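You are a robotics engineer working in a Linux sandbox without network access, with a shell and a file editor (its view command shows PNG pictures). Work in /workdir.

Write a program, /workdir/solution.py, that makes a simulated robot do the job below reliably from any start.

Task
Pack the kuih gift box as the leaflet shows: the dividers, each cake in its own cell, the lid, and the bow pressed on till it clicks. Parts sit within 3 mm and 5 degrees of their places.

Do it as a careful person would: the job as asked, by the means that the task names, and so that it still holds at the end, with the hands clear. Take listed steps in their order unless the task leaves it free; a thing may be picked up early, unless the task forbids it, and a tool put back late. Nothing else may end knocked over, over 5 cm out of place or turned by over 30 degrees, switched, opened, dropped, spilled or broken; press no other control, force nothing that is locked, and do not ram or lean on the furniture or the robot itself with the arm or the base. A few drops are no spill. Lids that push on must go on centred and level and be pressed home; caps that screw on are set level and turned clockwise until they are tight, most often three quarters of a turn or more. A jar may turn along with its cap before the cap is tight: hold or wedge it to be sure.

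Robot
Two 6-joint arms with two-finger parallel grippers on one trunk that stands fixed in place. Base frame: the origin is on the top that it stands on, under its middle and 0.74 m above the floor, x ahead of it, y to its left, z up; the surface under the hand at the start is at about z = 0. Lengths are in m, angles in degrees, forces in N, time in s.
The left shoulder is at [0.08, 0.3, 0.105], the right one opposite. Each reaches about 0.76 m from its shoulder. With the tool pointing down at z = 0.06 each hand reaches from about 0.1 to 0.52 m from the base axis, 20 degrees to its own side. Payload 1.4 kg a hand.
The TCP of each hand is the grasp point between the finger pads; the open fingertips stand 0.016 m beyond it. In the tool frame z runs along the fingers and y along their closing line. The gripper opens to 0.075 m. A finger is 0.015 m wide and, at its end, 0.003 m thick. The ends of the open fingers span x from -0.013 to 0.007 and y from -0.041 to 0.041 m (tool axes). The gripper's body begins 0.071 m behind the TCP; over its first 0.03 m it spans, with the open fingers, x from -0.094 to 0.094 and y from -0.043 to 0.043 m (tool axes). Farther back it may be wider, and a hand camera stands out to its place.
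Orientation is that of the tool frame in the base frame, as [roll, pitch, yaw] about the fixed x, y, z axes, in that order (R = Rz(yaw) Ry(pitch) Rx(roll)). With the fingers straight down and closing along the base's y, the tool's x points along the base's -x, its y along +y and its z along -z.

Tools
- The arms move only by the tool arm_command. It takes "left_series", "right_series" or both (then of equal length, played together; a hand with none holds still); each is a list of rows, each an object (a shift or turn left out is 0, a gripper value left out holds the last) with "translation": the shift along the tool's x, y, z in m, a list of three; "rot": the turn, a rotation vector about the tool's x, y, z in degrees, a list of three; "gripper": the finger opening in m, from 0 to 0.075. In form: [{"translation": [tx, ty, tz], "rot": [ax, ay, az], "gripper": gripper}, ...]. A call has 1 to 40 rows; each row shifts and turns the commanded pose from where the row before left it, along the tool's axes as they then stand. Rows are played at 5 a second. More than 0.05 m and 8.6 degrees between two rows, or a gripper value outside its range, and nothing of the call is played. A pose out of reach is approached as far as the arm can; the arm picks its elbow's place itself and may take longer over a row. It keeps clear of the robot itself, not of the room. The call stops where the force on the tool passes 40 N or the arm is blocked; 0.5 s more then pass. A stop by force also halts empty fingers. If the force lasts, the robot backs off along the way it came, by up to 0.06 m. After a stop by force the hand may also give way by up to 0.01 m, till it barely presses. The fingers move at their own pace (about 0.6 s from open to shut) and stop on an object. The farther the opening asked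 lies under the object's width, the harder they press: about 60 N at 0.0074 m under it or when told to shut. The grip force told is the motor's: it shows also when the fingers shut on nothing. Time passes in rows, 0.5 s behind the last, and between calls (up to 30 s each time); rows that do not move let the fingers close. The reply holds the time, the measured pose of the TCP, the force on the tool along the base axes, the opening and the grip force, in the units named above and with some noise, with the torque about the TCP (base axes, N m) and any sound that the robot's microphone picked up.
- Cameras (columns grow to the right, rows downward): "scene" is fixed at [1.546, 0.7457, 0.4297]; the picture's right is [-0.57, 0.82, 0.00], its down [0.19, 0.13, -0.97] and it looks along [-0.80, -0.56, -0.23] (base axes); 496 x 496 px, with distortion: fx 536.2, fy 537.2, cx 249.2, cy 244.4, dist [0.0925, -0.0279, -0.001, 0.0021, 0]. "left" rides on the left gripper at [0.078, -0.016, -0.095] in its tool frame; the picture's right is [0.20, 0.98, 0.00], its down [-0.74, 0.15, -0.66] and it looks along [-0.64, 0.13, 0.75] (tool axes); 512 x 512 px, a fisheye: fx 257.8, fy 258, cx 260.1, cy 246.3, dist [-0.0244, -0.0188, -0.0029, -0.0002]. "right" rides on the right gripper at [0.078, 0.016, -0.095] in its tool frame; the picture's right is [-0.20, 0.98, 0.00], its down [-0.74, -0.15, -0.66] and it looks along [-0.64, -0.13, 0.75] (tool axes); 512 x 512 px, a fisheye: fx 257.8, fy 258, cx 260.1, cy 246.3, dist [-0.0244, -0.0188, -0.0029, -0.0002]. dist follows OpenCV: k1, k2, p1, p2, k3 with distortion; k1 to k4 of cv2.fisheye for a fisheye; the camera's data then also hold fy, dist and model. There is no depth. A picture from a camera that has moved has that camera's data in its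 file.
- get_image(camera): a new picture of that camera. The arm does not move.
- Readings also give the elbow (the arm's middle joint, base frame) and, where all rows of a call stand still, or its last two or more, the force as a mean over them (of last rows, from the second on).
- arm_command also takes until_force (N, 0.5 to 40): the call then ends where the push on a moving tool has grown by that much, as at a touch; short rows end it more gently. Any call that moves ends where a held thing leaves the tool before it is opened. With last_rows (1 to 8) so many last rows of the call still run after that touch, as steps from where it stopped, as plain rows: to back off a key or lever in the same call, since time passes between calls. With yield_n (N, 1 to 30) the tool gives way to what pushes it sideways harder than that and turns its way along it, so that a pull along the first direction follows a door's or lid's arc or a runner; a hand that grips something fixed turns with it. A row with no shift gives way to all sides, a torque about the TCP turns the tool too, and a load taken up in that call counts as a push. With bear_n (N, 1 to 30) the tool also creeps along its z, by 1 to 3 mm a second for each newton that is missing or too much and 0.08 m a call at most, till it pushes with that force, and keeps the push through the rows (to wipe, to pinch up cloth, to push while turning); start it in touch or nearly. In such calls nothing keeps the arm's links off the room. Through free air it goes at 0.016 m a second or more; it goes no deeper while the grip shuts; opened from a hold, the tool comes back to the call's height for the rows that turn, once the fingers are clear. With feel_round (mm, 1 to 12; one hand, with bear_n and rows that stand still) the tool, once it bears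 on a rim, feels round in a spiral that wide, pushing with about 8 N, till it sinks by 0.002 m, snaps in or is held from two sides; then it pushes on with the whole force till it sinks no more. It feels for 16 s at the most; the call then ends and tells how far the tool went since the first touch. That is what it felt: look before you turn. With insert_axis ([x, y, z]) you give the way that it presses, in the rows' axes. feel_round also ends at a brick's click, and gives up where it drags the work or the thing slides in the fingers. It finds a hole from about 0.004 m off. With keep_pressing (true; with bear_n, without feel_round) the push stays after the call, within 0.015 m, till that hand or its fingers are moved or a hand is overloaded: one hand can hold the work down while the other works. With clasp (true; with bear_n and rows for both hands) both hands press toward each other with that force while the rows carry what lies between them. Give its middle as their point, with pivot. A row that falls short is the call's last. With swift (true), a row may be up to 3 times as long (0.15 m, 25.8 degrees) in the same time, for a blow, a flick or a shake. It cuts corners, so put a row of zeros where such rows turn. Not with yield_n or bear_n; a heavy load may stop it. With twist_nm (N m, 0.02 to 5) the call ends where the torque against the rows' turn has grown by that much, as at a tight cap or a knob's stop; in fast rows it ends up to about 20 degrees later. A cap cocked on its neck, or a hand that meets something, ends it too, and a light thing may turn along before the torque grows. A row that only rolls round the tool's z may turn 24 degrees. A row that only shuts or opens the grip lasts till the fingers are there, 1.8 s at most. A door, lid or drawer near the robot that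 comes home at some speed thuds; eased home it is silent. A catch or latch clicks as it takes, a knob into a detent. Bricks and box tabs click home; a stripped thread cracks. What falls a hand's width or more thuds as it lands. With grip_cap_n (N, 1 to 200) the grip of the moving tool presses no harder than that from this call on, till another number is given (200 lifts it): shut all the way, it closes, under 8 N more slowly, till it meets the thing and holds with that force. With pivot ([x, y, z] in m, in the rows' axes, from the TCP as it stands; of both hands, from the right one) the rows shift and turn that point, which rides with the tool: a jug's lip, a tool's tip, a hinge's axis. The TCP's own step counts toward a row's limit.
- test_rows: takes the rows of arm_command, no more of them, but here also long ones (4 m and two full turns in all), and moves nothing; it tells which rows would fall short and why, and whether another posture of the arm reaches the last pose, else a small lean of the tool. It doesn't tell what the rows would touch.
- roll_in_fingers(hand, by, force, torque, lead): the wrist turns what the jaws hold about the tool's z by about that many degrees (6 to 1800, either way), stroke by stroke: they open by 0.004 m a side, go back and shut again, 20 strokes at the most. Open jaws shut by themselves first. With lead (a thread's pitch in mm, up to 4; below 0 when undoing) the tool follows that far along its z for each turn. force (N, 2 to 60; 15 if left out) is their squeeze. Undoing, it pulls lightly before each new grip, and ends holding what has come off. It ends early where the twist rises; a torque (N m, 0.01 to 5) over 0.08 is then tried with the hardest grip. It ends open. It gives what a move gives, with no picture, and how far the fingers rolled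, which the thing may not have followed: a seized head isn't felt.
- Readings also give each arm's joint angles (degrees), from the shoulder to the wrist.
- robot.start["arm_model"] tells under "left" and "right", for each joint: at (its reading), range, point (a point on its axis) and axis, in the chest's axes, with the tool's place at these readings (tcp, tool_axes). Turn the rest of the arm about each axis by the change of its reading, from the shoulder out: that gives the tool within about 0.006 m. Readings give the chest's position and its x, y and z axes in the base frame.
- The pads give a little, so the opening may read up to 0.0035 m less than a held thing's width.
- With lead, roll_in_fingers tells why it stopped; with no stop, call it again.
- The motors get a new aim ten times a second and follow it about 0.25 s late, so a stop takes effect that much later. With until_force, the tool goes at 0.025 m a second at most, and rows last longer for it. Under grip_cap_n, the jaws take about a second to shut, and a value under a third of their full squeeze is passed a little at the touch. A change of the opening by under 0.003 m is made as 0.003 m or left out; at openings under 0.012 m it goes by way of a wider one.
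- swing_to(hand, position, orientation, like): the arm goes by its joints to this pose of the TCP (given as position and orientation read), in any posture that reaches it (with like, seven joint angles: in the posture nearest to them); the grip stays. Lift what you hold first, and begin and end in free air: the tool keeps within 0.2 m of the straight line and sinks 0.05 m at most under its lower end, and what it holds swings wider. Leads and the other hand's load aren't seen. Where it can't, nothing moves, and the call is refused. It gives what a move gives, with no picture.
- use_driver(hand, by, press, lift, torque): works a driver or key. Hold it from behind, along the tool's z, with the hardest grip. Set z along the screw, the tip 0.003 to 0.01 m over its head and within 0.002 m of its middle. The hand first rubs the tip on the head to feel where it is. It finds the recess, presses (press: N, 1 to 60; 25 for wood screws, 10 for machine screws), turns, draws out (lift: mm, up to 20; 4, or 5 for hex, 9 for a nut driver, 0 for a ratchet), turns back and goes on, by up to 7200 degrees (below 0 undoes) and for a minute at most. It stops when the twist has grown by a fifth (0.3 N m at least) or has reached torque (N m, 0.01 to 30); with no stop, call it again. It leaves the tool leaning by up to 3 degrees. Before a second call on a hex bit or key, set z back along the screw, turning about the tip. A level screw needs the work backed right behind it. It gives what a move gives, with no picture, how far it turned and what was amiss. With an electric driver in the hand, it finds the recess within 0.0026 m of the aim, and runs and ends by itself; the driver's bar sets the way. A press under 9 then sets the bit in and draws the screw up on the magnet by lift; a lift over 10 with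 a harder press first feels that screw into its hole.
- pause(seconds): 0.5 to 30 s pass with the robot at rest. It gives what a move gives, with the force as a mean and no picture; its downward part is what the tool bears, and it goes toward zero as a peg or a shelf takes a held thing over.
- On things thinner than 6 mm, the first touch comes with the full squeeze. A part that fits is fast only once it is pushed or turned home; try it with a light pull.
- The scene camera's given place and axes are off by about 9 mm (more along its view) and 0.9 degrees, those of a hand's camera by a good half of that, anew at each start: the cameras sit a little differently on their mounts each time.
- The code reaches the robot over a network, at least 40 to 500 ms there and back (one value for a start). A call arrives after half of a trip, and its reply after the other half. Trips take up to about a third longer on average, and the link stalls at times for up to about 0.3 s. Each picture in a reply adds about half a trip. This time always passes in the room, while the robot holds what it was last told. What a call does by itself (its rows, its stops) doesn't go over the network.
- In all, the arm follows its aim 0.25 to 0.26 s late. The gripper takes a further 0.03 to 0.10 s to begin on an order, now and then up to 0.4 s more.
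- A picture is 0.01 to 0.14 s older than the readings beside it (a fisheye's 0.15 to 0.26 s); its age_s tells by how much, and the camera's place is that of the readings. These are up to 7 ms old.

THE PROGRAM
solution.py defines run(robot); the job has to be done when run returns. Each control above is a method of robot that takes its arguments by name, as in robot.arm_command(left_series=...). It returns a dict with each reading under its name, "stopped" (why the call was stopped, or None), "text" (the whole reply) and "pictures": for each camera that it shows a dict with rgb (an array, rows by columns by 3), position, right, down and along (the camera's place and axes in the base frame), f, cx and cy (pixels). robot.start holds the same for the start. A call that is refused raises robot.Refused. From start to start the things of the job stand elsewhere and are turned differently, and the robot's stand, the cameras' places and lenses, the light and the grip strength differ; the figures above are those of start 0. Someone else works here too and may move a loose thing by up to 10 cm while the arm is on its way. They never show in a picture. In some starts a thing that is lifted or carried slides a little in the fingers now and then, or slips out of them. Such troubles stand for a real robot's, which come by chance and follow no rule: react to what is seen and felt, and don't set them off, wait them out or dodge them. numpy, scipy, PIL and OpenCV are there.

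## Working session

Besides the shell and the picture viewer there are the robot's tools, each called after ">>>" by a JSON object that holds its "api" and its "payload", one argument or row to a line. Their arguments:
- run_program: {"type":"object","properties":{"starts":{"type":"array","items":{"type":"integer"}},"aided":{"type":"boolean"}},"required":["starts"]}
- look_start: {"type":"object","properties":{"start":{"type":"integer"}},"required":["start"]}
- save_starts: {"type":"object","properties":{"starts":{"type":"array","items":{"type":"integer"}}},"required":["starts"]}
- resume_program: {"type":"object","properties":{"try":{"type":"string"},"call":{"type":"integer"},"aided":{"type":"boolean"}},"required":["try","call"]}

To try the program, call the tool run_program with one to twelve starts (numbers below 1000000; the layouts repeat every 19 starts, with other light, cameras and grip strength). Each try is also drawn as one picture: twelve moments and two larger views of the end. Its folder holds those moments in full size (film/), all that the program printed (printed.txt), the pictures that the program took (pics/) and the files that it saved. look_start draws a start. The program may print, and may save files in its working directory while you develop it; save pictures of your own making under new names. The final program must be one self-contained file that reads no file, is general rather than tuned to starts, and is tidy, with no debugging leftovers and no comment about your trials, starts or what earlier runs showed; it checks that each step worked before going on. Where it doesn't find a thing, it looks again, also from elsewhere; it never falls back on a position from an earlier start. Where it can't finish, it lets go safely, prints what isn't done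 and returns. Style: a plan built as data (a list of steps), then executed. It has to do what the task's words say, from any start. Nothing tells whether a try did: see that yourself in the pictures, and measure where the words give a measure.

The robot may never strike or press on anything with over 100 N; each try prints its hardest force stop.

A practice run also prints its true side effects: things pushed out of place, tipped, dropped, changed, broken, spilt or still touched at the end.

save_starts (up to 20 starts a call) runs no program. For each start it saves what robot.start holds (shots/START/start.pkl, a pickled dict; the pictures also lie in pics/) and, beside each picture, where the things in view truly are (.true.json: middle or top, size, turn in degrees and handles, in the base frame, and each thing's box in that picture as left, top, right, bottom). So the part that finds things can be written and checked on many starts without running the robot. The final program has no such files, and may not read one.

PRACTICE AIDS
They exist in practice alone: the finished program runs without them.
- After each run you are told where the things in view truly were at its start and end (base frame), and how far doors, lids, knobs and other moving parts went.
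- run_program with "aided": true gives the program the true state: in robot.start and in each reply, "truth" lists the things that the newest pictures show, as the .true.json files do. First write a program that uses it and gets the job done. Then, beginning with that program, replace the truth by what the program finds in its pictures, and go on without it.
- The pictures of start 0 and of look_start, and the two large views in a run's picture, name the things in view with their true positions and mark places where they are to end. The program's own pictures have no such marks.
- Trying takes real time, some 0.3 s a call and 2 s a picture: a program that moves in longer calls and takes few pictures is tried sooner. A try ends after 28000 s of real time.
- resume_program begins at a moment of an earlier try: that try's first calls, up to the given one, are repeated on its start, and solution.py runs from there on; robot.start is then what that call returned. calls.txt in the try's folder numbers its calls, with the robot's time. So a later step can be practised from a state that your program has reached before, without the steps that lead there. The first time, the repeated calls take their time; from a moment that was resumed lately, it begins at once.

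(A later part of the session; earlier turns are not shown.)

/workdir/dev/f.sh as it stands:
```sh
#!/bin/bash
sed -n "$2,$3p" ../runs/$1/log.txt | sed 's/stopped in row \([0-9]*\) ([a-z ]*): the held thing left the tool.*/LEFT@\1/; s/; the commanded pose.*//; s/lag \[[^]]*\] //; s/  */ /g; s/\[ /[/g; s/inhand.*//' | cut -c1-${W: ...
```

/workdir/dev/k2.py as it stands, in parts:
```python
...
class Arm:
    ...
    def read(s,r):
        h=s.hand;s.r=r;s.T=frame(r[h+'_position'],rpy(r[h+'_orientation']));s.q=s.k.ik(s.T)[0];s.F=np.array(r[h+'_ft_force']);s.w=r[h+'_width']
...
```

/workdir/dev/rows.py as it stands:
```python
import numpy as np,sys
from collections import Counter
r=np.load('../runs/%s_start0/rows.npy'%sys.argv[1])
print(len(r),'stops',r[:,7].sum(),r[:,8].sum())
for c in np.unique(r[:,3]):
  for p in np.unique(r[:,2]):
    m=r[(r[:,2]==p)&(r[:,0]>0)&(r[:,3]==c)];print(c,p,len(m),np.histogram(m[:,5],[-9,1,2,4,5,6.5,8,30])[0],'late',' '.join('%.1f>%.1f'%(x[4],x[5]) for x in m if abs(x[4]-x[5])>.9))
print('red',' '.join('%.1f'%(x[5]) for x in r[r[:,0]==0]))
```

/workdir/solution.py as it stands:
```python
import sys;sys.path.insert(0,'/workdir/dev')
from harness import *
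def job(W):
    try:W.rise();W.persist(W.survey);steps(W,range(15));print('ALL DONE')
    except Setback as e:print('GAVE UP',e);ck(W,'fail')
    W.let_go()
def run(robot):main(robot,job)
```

>>> {"api": "run_program", "payload": {
  "starts": [32,34,37,40,35,22],
  "aided": true
}}

```text
start 32: the program ran to its end; ended at 794 s after 486 calls; force stops 0; side effects: none; picture: runs/072_start32/film.png
truly, at the start (base frame, m): gift box middle [0.491, 0.072, 0.019], turned -87.0 degrees; yellow divider middle [0.772, 0.148, 0.017], turned 158.0 degrees; yellow divider middle [0.76, 0.118, 0.017], turned 158.0 degrees; white divider middle [0.748, 0.088, 0.017], turned 158.0 degrees; white divider middle [0.736, 0.059, 0.017], turned 158.0 degrees; yellow tapioca cake middle [0.216, 0.031, 0.018], turned -175.0 degrees; pink layer cake middle [0.27, 0.108, 0.018], turned -168.0 degrees; blue rice cake middle [0.151, 0.02, 0.018], turned -172.0 degrees; green rice cake middle [0.281, 0.043, 0.018], turned -165.0 degrees; red bean cake middle [0.14, 0.085, 0.017], turned -169.0 degrees; green rice cake middle [0.292, -0.022, 0.018], turned -173.0 degrees; blue rice cake middle [0.162, -0.045, 0.018], turned -166.0 degrees; pink layer cake middle [0.205, 0.096, 0.018], turned -170.0 degrees; yellow tapioca cake middle [0.227, -0.034, 0.018], turned -174.0 degrees; clear lid middle [0.763, -0.252, 0.016], turned -174.0 degrees; ribbon bow middle [0.46, -0.148, 0.018], turned -77.0 degrees
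truly, at the end (base frame, m): gift box middle [0.441, 0.136, 0.019], turned -71.0 degrees; yellow divider middle [0.413, 0.126, 0.017], turned 109.0 degrees; yellow divider middle [0.47, 0.147, 0.017], turned 109.0 degrees; white divider middle [0.432, 0.165, 0.017], turned -161.0 degrees; white divider middle [0.452, 0.107, 0.017], turned -161.0 degrees; yellow tapioca cake middle [0.518, 0.099, 0.02], turned -71.0 degrees; pink layer cake middle [0.498, 0.156, 0.02], turned -70.0 degrees; blue rice cake middle [0.404, 0.059, 0.02], turned -160.0 degrees; green rice cake middle [0.461, 0.08, 0.02], turned -160.0 degrees; red bean cake middle [0.442, 0.137, 0.019], turned -129.0 degrees; green rice cake middle [0.421, 0.195, 0.02], turned -161.0 degrees; blue rice cake middle [0.478, 0.214, 0.02], turned -70.0 degrees; pink layer cake middle [0.384, 0.116, 0.02], turned -71.0 degrees; yellow tapioca cake middle [0.363, 0.174, 0.02], turned -71.0 degrees; clear lid middle [0.442, 0.137, 0.042], turned -161.0 degrees; ribbon bow middle [0.442, 0.137, 0.061], turned -37.0 degrees
Setback: the bow is caught on its way down
ALL DONE
SCORE 15 parts, worst gc 1.7 mm, pc 1 deg | 0.8 1.1 0.9 1.1 1.0 0.5 0.7 0.7 1.0 0.9 1.7 1.3 1.4 1.4 1.4
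real 1125s cpu 104s looks 137 calls 485

start 34: the program ran to its end; ended at 846 s after 489 calls; force stops 0; side effects: none; picture: runs/072_start34/film.png
truly, at the start (base frame, m): gift box middle [0.526, 0.06, 0.019], turned 4.0 degrees; yellow divider middle [0.797, 0.199, 0.017], turned 141.0 degrees; yellow divider middle [0.777, 0.174, 0.017], turned 141.0 degrees; white divider middle [0.757, 0.149, 0.017], turned 141.0 degrees; white divider middle [0.736, 0.124, 0.017], turned 141.0 degrees; yellow tapioca cake middle [0.243, 0.053, 0.018], turned 142.0 degrees; pink layer cake middle [0.334, 0.073, 0.018], turned 149.0 degrees; blue rice cake middle [0.187, 0.089, 0.018], turned 145.0 degrees; green rice cake middle [0.298, 0.017, 0.018], turned 152.0 degrees; red bean cake middle [0.223, 0.144, 0.017], turned 148.0 degrees; green rice cake middle [0.263, -0.038, 0.018], turned 144.0 degrees; blue rice cake middle [0.152, 0.033, 0.018], turned 151.0 degrees; pink layer cake middle [0.278, 0.109, 0.018], turned 147.0 degrees; yellow tapioca cake middle [0.207, -0.003, 0.018], turned 143.0 degrees; clear lid middle [0.73, -0.203, 0.016], turned -21.0 degrees; ribbon bow middle [0.398, -0.215, 0.018], turned -54.0 degrees
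truly, at the end (base frame, m): gift box middle [0.469, -0.007, 0.019], turned -25.0 degrees; yellow divider middle [0.442, 0.006, 0.017], turned 64.0 degrees; yellow divider middle [0.497, -0.02, 0.017], turned 65.0 degrees; white divider middle [0.483, 0.021, 0.017], turned 155.0 degrees; white divider middle [0.456, -0.034, 0.017], turned 155.0 degrees; yellow tapioca cake middle [0.44, 0.074, 0.02], turned 154.0 degrees; pink layer cake middle [0.525, -0.033, 0.02], turned 155.0 degrees; blue rice cake middle [0.551, 0.021, 0.02], turned 155.0 degrees; green rice cake middle [0.495, 0.046, 0.02], turned 155.0 degrees; red bean cake middle [0.469, -0.006, 0.019], turned 155.0 degrees; green rice cake middle [0.442, -0.062, 0.02], turned 155.0 degrees; blue rice cake middle [0.387, -0.036, 0.02], turned 155.0 degrees; pink layer cake middle [0.414, 0.02, 0.02], turned 155.0 degrees; yellow tapioca cake middle [0.498, -0.088, 0.02], turned 155.0 degrees; clear lid middle [0.471, -0.006, 0.042], turned -25.0 degrees; ribbon bow middle [0.471, -0.006, 0.061], turned -31.0 degrees
Setback: the yellow divider is caught on its way down
ALL DONE
SCORE 15 parts, worst gc 2.3 mm, yd 1 deg | 0.7 0.4 1.2 0.7 0.5 0.5 0.7 1.3 1.8 1.1 2.3 1.3 1.0 2.2 2.2
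real 1165s cpu 92s looks 136 calls 488

start 37: the program ran to its end; ended at 617 s after 405 calls; force stops 0; side effects: none; picture: runs/072_start37/film.png
truly, at the start (base frame, m): gift box middle [0.323, 0.225, 0.019], turned -36.0 degrees; yellow divider middle [0.49, 0.395, 0.017], turned -148.0 degrees; yellow divider middle [0.507, 0.367, 0.017], turned -148.0 degrees; white divider middle [0.524, 0.34, 0.017], turned -148.0 degrees; white divider middle [0.54, 0.313, 0.017], turned -148.0 degrees; yellow tapioca cake middle [0.247, -0.076, 0.018], turned -136.0 degrees; pink layer cake middle [0.241, 0.017, 0.018], turned -129.0 degrees; blue rice cake middle [0.204, -0.126, 0.018], turned -133.0 degrees; green rice cake middle [0.291, -0.026, 0.018], turned -126.0 degrees; red bean cake middle [0.154, -0.082, 0.017], turned -130.0 degrees; green rice cake middle [0.341, -0.07, 0.018], turned -134.0 degrees; blue rice cake middle [0.254, -0.169, 0.018], turned -127.0 degrees; pink layer cake middle [0.198, -0.033, 0.018], turned -131.0 degrees; yellow tapioca cake middle [0.297, -0.12, 0.018], turned -135.0 degrees; clear lid middle [0.745, 0.211, 0.016], turned 37.0 degrees; ribbon bow middle [0.447, 0.097, 0.018], turned -18.0 degrees
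truly, at the end (base frame, m): gift box middle [0.324, 0.226, 0.019], turned -36.0 degrees; yellow divider middle [0.306, 0.201, 0.017], turned 143.0 degrees; yellow divider middle [0.343, 0.25, 0.017], turned 143.0 degrees; white divider middle [0.3, 0.244, 0.017], turned -126.0 degrees; white divider middle [0.349, 0.208, 0.017], turned -126.0 degrees; yellow tapioca cake middle [0.239, 0.213, 0.02], turned -36.0 degrees; pink layer cake middle [0.288, 0.177, 0.02], turned -36.0 degrees; blue rice cake middle [0.337, 0.141, 0.02], turned -37.0 degrees; green rice cake middle [0.275, 0.262, 0.02], turned -127.0 degrees; red bean cake middle [0.324, 0.226, 0.019], turned -46.0 degrees; green rice cake middle [0.372, 0.19, 0.02], turned -127.0 degrees; blue rice cake middle [0.311, 0.311, 0.02], turned -126.0 degrees; pink layer cake middle [0.361, 0.275, 0.02], turned -36.0 degrees; yellow tapioca cake middle [0.41, 0.239, 0.02], turned -127.0 degrees; clear lid middle [0.326, 0.226, 0.042], turned 54.0 degrees; ribbon bow middle [0.326, 0.226, 0.061], turned -9.0 degrees
ALL DONE
SCORE 15 parts, worst cl 2.0 mm, yd 1 deg | 0.3 1.3 0.7 0.3 0.5 0.9 0.4 1.2 0.5 0.5 0.4 1.4 0.0 2.0 2.0
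real 885s cpu 63s looks 116 calls 404

start 40: the program ran to its end; ended at 780 s after 398 calls; force stops 0; side effects: none; picture: runs/072_start40/film.png
truly, at the start (base frame, m): gift box middle [0.315, -0.266, 0.019], turned -40.0 degrees; yellow divider middle [0.115, -0.179, 0.017], turned -11.0 degrees; yellow divider middle [0.121, -0.148, 0.017], turned -11.0 degrees; white divider middle [0.127, -0.117, 0.017], turned -11.0 degrees; white divider middle [0.133, -0.085, 0.017], turned -11.0 degrees; yellow tapioca cake middle [0.552, -0.418, 0.018], turned -82.0 degrees; pink layer cake middle [0.473, -0.369, 0.018], turned -75.0 degrees; blue rice cake middle [0.567, -0.482, 0.018], turned -79.0 degrees; green rice cake middle [0.537, -0.354, 0.018], turned -72.0 degrees; red bean cake middle [0.503, -0.497, 0.017], turned -76.0 degrees; green rice cake middle [0.601, -0.339, 0.018], turned -80.0 degrees; blue rice cake middle [0.632, -0.467, 0.018], turned -73.0 degrees; pink layer cake middle [0.488, -0.433, 0.018], turned -77.0 degrees; yellow tapioca cake middle [0.617, -0.403, 0.018], turned -81.0 degrees; clear lid middle [0.317, 0.087, 0.016], turned 71.0 degrees; ribbon bow middle [0.456, -0.083, 0.018], turned 63.0 degrees
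truly, at the end (base frame, m): gift box middle [0.316, -0.265, 0.019], turned -40.0 degrees; yellow divider middle [0.335, -0.242, 0.017], turned -39.0 degrees; yellow divider middle [0.296, -0.289, 0.017], turned -40.0 degrees; white divider middle [0.293, -0.246, 0.017], turned 51.0 degrees; white divider middle [0.34, -0.285, 0.017], turned -129.0 degrees; yellow tapioca cake middle [0.229, -0.274, 0.02], turned -40.0 degrees; pink layer cake middle [0.277, -0.313, 0.02], turned -40.0 degrees; blue rice cake middle [0.324, -0.351, 0.02], turned -130.0 degrees; green rice cake middle [0.269, -0.226, 0.02], turned -129.0 degrees; red bean cake middle [0.316, -0.265, 0.019], turned -52.0 degrees; green rice cake middle [0.363, -0.305, 0.02], turned -130.0 degrees; blue rice cake middle [0.308, -0.179, 0.02], turned -130.0 degrees; pink layer cake middle [0.355, -0.219, 0.02], turned -40.0 degrees; yellow tapioca cake middle [0.402, -0.257, 0.02], turned -40.0 degrees; clear lid middle [0.316, -0.265, 0.042], turned 50.0 degrees; ribbon bow middle [0.316, -0.265, 0.061], turned 37.0 degrees
ALL DONE
SCORE 15 parts, worst yc 1.8 mm, yd 1 deg | 0.7 0.7 0.7 0.7 1.8 0.5 1.3 0.8 0.5 0.5 0.3 0.8 0.0 0.0 0.0
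real 1046s cpu 63s looks 113 calls 397

start 35: the program ran to its end; ended at 688 s after 445 calls; force stops 0; side effects: none; picture: runs/072_start35/film.png
truly, at the start (base frame, m): gift box middle [0.477, -0.059, 0.019], turned -121.0 degrees; yellow divider middle [0.169, -0.052, 0.017], turned -41.0 degrees; yellow divider middle [0.19, -0.028, 0.017], turned -41.0 degrees; white divider middle [0.211, -0.004, 0.017], turned -41.0 degrees; white divider middle [0.232, 0.02, 0.017], turned -41.0 degrees; yellow tapioca cake middle [0.541, -0.412, 0.018], turned -32.0 degrees; pink layer cake middle [0.452, -0.44, 0.018], turned -25.0 degrees; blue rice cake middle [0.599, -0.443, 0.018], turned -29.0 degrees; green rice cake middle [0.482, -0.382, 0.018], turned -22.0 degrees; red bean cake middle [0.569, -0.501, 0.017], turned -26.0 degrees; green rice cake middle [0.512, -0.323, 0.018], turned -30.0 degrees; blue rice cake middle [0.63, -0.384, 0.018], turned -23.0 degrees; pink layer cake middle [0.51, -0.471, 0.018], turned -27.0 degrees; yellow tapioca cake middle [0.571, -0.354, 0.018], turned -31.0 degrees; clear lid middle [0.326, 0.158, 0.016], turned 117.0 degrees; ribbon bow middle [0.328, -0.223, 0.018], turned -134.0 degrees
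truly, at the end (base frame, m): gift box middle [0.477, -0.058, 0.019], turned -121.0 degrees; yellow divider middle [0.462, -0.085, 0.017], turned 149.0 degrees; yellow divider middle [0.493, -0.032, 0.017], turned 149.0 degrees; white divider middle [0.451, -0.042, 0.017], turned -121.0 degrees; white divider middle [0.504, -0.074, 0.017], turned -121.0 degrees; yellow tapioca cake middle [0.393, -0.079, 0.02], turned 59.0 degrees; pink layer cake middle [0.446, -0.11, 0.02], turned 60.0 degrees; blue rice cake middle [0.497, -0.141, 0.02], turned 60.0 degrees; green rice cake middle [0.425, -0.027, 0.02], turned -31.0 degrees; red bean cake middle [0.477, -0.058, 0.019], turned 59.0 degrees; green rice cake middle [0.529, -0.089, 0.02], turned -30.0 degrees; blue rice cake middle [0.456, 0.026, 0.02], turned 59.0 degrees; pink layer cake middle [0.507, -0.005, 0.02], turned 59.0 degrees; yellow tapioca cake middle [0.56, -0.036, 0.02], turned 59.0 degrees; clear lid middle [0.479, -0.058, 0.042], turned 59.0 degrees; ribbon bow middle [0.479, -0.058, 0.061], turned -121.0 degrees
Setback: the green cake does not sit right
ALL DONE
SCORE 15 parts, worst cl 2.0 mm, pc 1 deg | 1.1 0.3 0.3 0.9 0.3 1.3 0.5 1.6 1.1 0.3 0.5 0.5 0.0 2.0 2.0
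real 992s cpu 75s looks 136 calls 444

start 22: the program ran to its end; ended at 817 s after 491 calls; force stops 0; side effects: none; picture: runs/072_start22/film.png
truly, at the start (base frame, m): gift box middle [0.501, 0.19, 0.019], turned 25.0 degrees; yellow divider middle [0.781, 0.166, 0.017], turned 157.0 degrees; yellow divider middle [0.769, 0.137, 0.017], turned 157.0 degrees; white divider middle [0.756, 0.108, 0.017], turned 157.0 degrees; white divider middle [0.744, 0.078, 0.017], turned 157.0 degrees; yellow tapioca cake middle [0.206, -0.059, 0.018], turned 162.0 degrees; pink layer cake middle [0.285, -0.009, 0.018], turned 169.0 degrees; blue rice cake middle [0.142, -0.045, 0.018], turned 165.0 degrees; green rice cake middle [0.271, -0.074, 0.018], turned 172.0 degrees; red bean cake middle [0.156, 0.02, 0.017], turned 168.0 degrees; green rice cake middle [0.256, -0.138, 0.018], turned 164.0 degrees; blue rice cake middle [0.127, -0.109, 0.018], turned 171.0 degrees; pink layer cake middle [0.221, 0.005, 0.018], turned 167.0 degrees; yellow tapioca cake middle [0.192, -0.123, 0.018], turned 163.0 degrees; clear lid middle [0.763, -0.149, 0.016], turned 166.0 degrees; ribbon bow middle [0.555, -0.15, 0.018], turned 71.0 degrees
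truly, at the end (base frame, m): gift box middle [0.268, 0.167, 0.019], turned -4.0 degrees; yellow divider middle [0.267, 0.136, 0.017], turned 176.0 degrees; yellow divider middle [0.271, 0.197, 0.017], turned 176.0 degrees; white divider middle [0.299, 0.165, 0.017], turned 86.0 degrees; white divider middle [0.238, 0.169, 0.017], turned 86.0 degrees; yellow tapioca cake middle [0.203, 0.111, 0.02], turned 176.0 degrees; pink layer cake middle [0.273, 0.227, 0.02], turned 86.0 degrees; blue rice cake middle [0.325, 0.102, 0.02], turned -94.0 degrees; green rice cake middle [0.207, 0.171, 0.02], turned -94.0 degrees; red bean cake middle [0.269, 0.167, 0.019], turned -171.0 degrees; green rice cake middle [0.328, 0.162, 0.02], turned -94.0 degrees; blue rice cake middle [0.212, 0.233, 0.02], turned -94.0 degrees; pink layer cake middle [0.265, 0.106, 0.02], turned 176.0 degrees; yellow tapioca cake middle [0.334, 0.224, 0.02], turned -94.0 degrees; clear lid middle [0.27, 0.168, 0.042], turned 176.0 degrees; ribbon bow middle [0.27, 0.168, 0.061], turned 116.0 degrees
ALL DONE
SCORE 15 parts, worst cl 2.2 mm, yd 0 deg | 1.3 1.0 0.6 0.4 0.6 1.0 1.1 1.3 0.4 1.1 0.3 1.1 1.0 2.2 2.2
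real 1181s cpu 127s looks 139 calls 490
```

```bash
cd /workdir/dev; ls ../runs | tail -6; head -3 ../solution.py; cp -r src /workdir/dev/src_072; grep -n "DEBUG" src/*.py; python3 -m pyflakes sol.py 2>&1 | head; awk 'length>125{print FILENAME":"FNR": "length}' src/*.py | wc -l; python3 - <<'EOF'
import ast,re,collections
s=open('sol.py').read();t=ast.parse(s)
names=collections.Counter(re.findall(r'[A-Za-z_]\w*',s))
defs=set()
for n in ast.walk(t):
    if isinstance(n,(ast.FunctionDef,ast.ClassDef)):defs.add(n.name)
    if isinstance(n,ast.Name) and isinstance(n.ctx,ast.Store):defs.add(n.id)
    if isinstance(n,ast.arg):defs.add(n.arg)
print([d for d in defs if names[d]<2])
st={n.attr for n in ast.walk(t) if isinstance(n,ast.Attribute) and isinstance(n.ctx,ast.Store)};ld={n.attr for n in ast.walk(t) if isinstance(n,ast.Attribute) and isinstance(n.ctx,ast.Load)}
print(st-ld)
EOF
```

```text
072_start22
072_start32
072_start34
072_start35
072_start37
072_start40
import sys;sys.path.insert(0,'/workdir/dev')
from harness import *
def job(W):
python3.13: No module named pyflakes
12
['run', 'complete']
{'fingers', 'doubted'}
```

```bash
cd /workdir/dev; for r in 072_start32 072_start34 072_start35; do n=$(grep -n "SETBACK" ../runs/$r/log.txt | head -1 | cut -d: -f1); echo $r; W=150 ./f.sh $r $((n-13)) $((n)); done
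```

```text
072_start32
 435 t723 l 7 p [459.2 -145. 75.8] F [-6.5 7.2 -2.7] w35.6 g2.7 miss [0. 0.3 -3. ] 0.6
look 128 left bow:84,94/190/3740/106 
 437 t727 l 17 p [438. 137.2 119.5] F [3.5 -2.1 0.8] w35.6 g2.4 miss [-0.8 -0.1 -2.6] 0.4
look 129 left bow:83,94/180/3735/83 lid:66,81/1341/3335/120 
 439 t730 l 6 p [438.7 136.1 90.7] F [2.4 -0.9 1.9] w45.0 g8.8 miss [-1.4 -1.1 -3.5] 0.2
look 130 left bow:67,89/218/4734/97 lid:68,80/1330/3921/104 
 441 t732 l 3 p [438.1 134.1 87. ] F [-0.3 -0.1 0.9] w45.4 g7.1 miss [-1.4 -1.5 -3.3] 0.4
 442 t733 l 3 p [438.1 134.9 88.6] F [0.7 -0.7 -1.1] w45.4 g7.5 miss [-0.9 0.4 -1.7] 0.3
 443 t734 l 3 p [439.3 135.7 90.2] F [-2.2 0.8 -1.5] w45.4 g7.2 miss [-0.2 0.1 -0.1] 0.2
look 131 left bow:77,92/226/4798/93 lid:66,80/1325/3974/106 
 445 t736 l 3 p [440.1 135.2 89.3] F [0.8 -1. 1.6] w45.4 g6.9 miss [0.4 -0.4 2. ] 0.2
 446 t737 l 3 p [439.8 135.8 87.6] F [1. -0.6 1.1] w45.4 g7.8 miss [0.1 0.2 0.2] 0.1
 447 t739 l 6 p [445.9 133.4 84.1] F [0.8 -0.3 3.2] w45.4 g7.8 miss [6.2 -2.1 9.9] 2.2
SETBACK the bow is caught on its way down
072_start34
 116 t198 l 2 p [671.9 203.3 35.7] F [-1.2 0.3 0.5] w2.0 g57.1 
 117 t201 l 10 p [654.3 206.8 81.7] F [0.7 -0.2 -0.4] w2.0 g57.3 miss [0.3 -0.3 -2.9] 0.5
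look 35 left yd:60,96/152/1252/106 
 119 t203 l 4 p [641.7 209.3 116. ] F [-0.3 -0.3 -1.8] w2.0 g57.2 miss [0.3 -0.9 -0.7] 0.0
 120 t207 l 14 p [478.4 43.7 84.9] F [0.3 -0.1 -0.6] w2.0 g57.2 miss [0.1 0.8 1. ] 0.3
look 36 left yd:67,92/154/1259/107 box:87,93/995/24805/135 
 122 t209 l 5 p [477.6 47.3 76.4] F [0. 0.5 0.8] w2.0 g57.3 miss [0.4 -0.1 1.9] 0.2
look 37 left yd:65,91/156/1247/110 box:87,94/950/24709/135 
 124 t212 l 3 p [477. 46.5 70.2] F [-2.5 1.2 -0.2] w2.0 g57.2 miss [-0.2 -1. -1.1] 0.2
 125 t213 l 3 p [477.1 47.2 70.6] F [4. -1.4 0.2] w2.0 g56.6 miss [0.7 0.9 -0.8] 0.1
look 38 left yd:66,90/152/1242/110 box:81,90/990/25827/136 
 127 t216 l 6 p [481. 37.3 71.9] F [1.6 -0.1 0.8] w2.0 g57.2 miss [2.2 -0.3 1.6] 0.4
 128 t218 l 11 p [478. 37.9 59.1] F [0.5 1.5 3.8] w2.0 g57.6 miss [0.8 1.1 11.6] 0.9
SETBACK the yellow divider is caught on its way down
072_start35
look 91 right gc:91,100/162/3116/120 box:76,92/950/14733/134 
 268 t439 r 7 p [519.2 -81.3 26.5] F [1.5 1.9 0.8] w29.4 g1.8 miss [-1.4 -0.2 -3. ] 0.4
 269 t440 r 3 p [520.9 -80. 25.4] F [-2.3 -1.1 -1.2] w29.4 g2.0 miss [0.8 0.3 -1.1] 0.2
 270 t442 r 3 p [520.4 -81.4 25.2] F [-2.2 -0.6 -1.7] w29.4 g2.5 miss [-0.2 -0.2 -1.4] 0.0
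 271 t443 r 3 p [520.4 -81.3 25.2] F [1. 0.7 0.5] w29.4 g2.2 miss [-0.3 0.1 -1.4] 0.0
 272 t444 r 3 p [520.4 -81.4 25.2] F [0.9 0.9 -0.3] w29.4 g2.6 miss [-0.2 -0.1 -1.4] 0.0
 273 t445 r 3 p [519.2 -81.8 26.3] F [-3.2 -1.9 -0.6] w29.6 g2.8 miss [-1.5 -0.4 -0.3] 0.3
 274 t446 r 2 p [520.2 -81.4 28.1] F [-3.7 -2. -1. ] w39.5 g0.0 
 275 t448 r 7 p [520. -80.9 77.8] F [-3.4 -1.8 -1. ] w39.5 g0.0 miss [-0.1 0.1 -0.2] 0.2
look 92 right gc:93,96/164/1618/111 box:78,92/1010/12751/124 
 277 t452 r 11 p [498.3 -108.3 108. ] F [4.2 2.1 1.1] w39.5 g0.0 miss [-0.2 -0.2 1. ] 0.4
look 93 right gc:100,98/136/1041/109 
SITS green cake False [3.1 0.7 0.3] 0.1 0.0
SETBACK the green cake does not sit right
```

```bash
cd /workdir/runs; for r in 06[0-5]* 07*; do awk -v r=$r '/^WAY/{w=$2" "$3} /^CK/{c=$2} /left the tool/{print r, "ck" c, w, $1, $4, $5,$6,$7,$8,$9}' $r/log.txt; done 2>/dev/null | cut -c1-110; grep -l "left the tool" */log.txt | wc -l; ls -d 0[4-7]*/ | wc -l; cd ../dev; awk 'length>120{print FILENAME":"FNR": "length}' src/*.py | wc -l; python3 rows.py 2>/dev/null | head -3
```

```text
064_start0 ck5 pink cake 253 5 p [435.5 -96.8 26. ]
064_start3 ck5 pink cake 284 8 p [224.1 9.8 71.7] lag
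064_start3 ck10 blue cake 434 8 p [211.1 240.2 75.3] lag
064_start3 ck11 pink cake 467 8 p [284.4 -9.2 25.7] lag
065_start21 ck4 yellow cake 127 8 p [ 555.3 -410.8 73.3]
065_start21 ck6 blue cake 185 2 p [ 569.9 -475.2 24.9]
065_start21 ck9 green cake 277 8 p [ 366. -296.3 26.9]
065_start23 ck14 bow right 490 17 p [412.2 -50.3 144.5] lag
070_start20 cks red cake 565 5 p [103.7 -49.1 21.2] lag
070_start21 cks red cake 695 5 p [ 506.3 -490.4 21.3]
070_start21 cks red cake 699 5 p [ 506.3 -490.5 21.2]
071_start32 ck12 yellow cake 376 8 p [228.8 -30.6 72.9] lag
35
75
27
```

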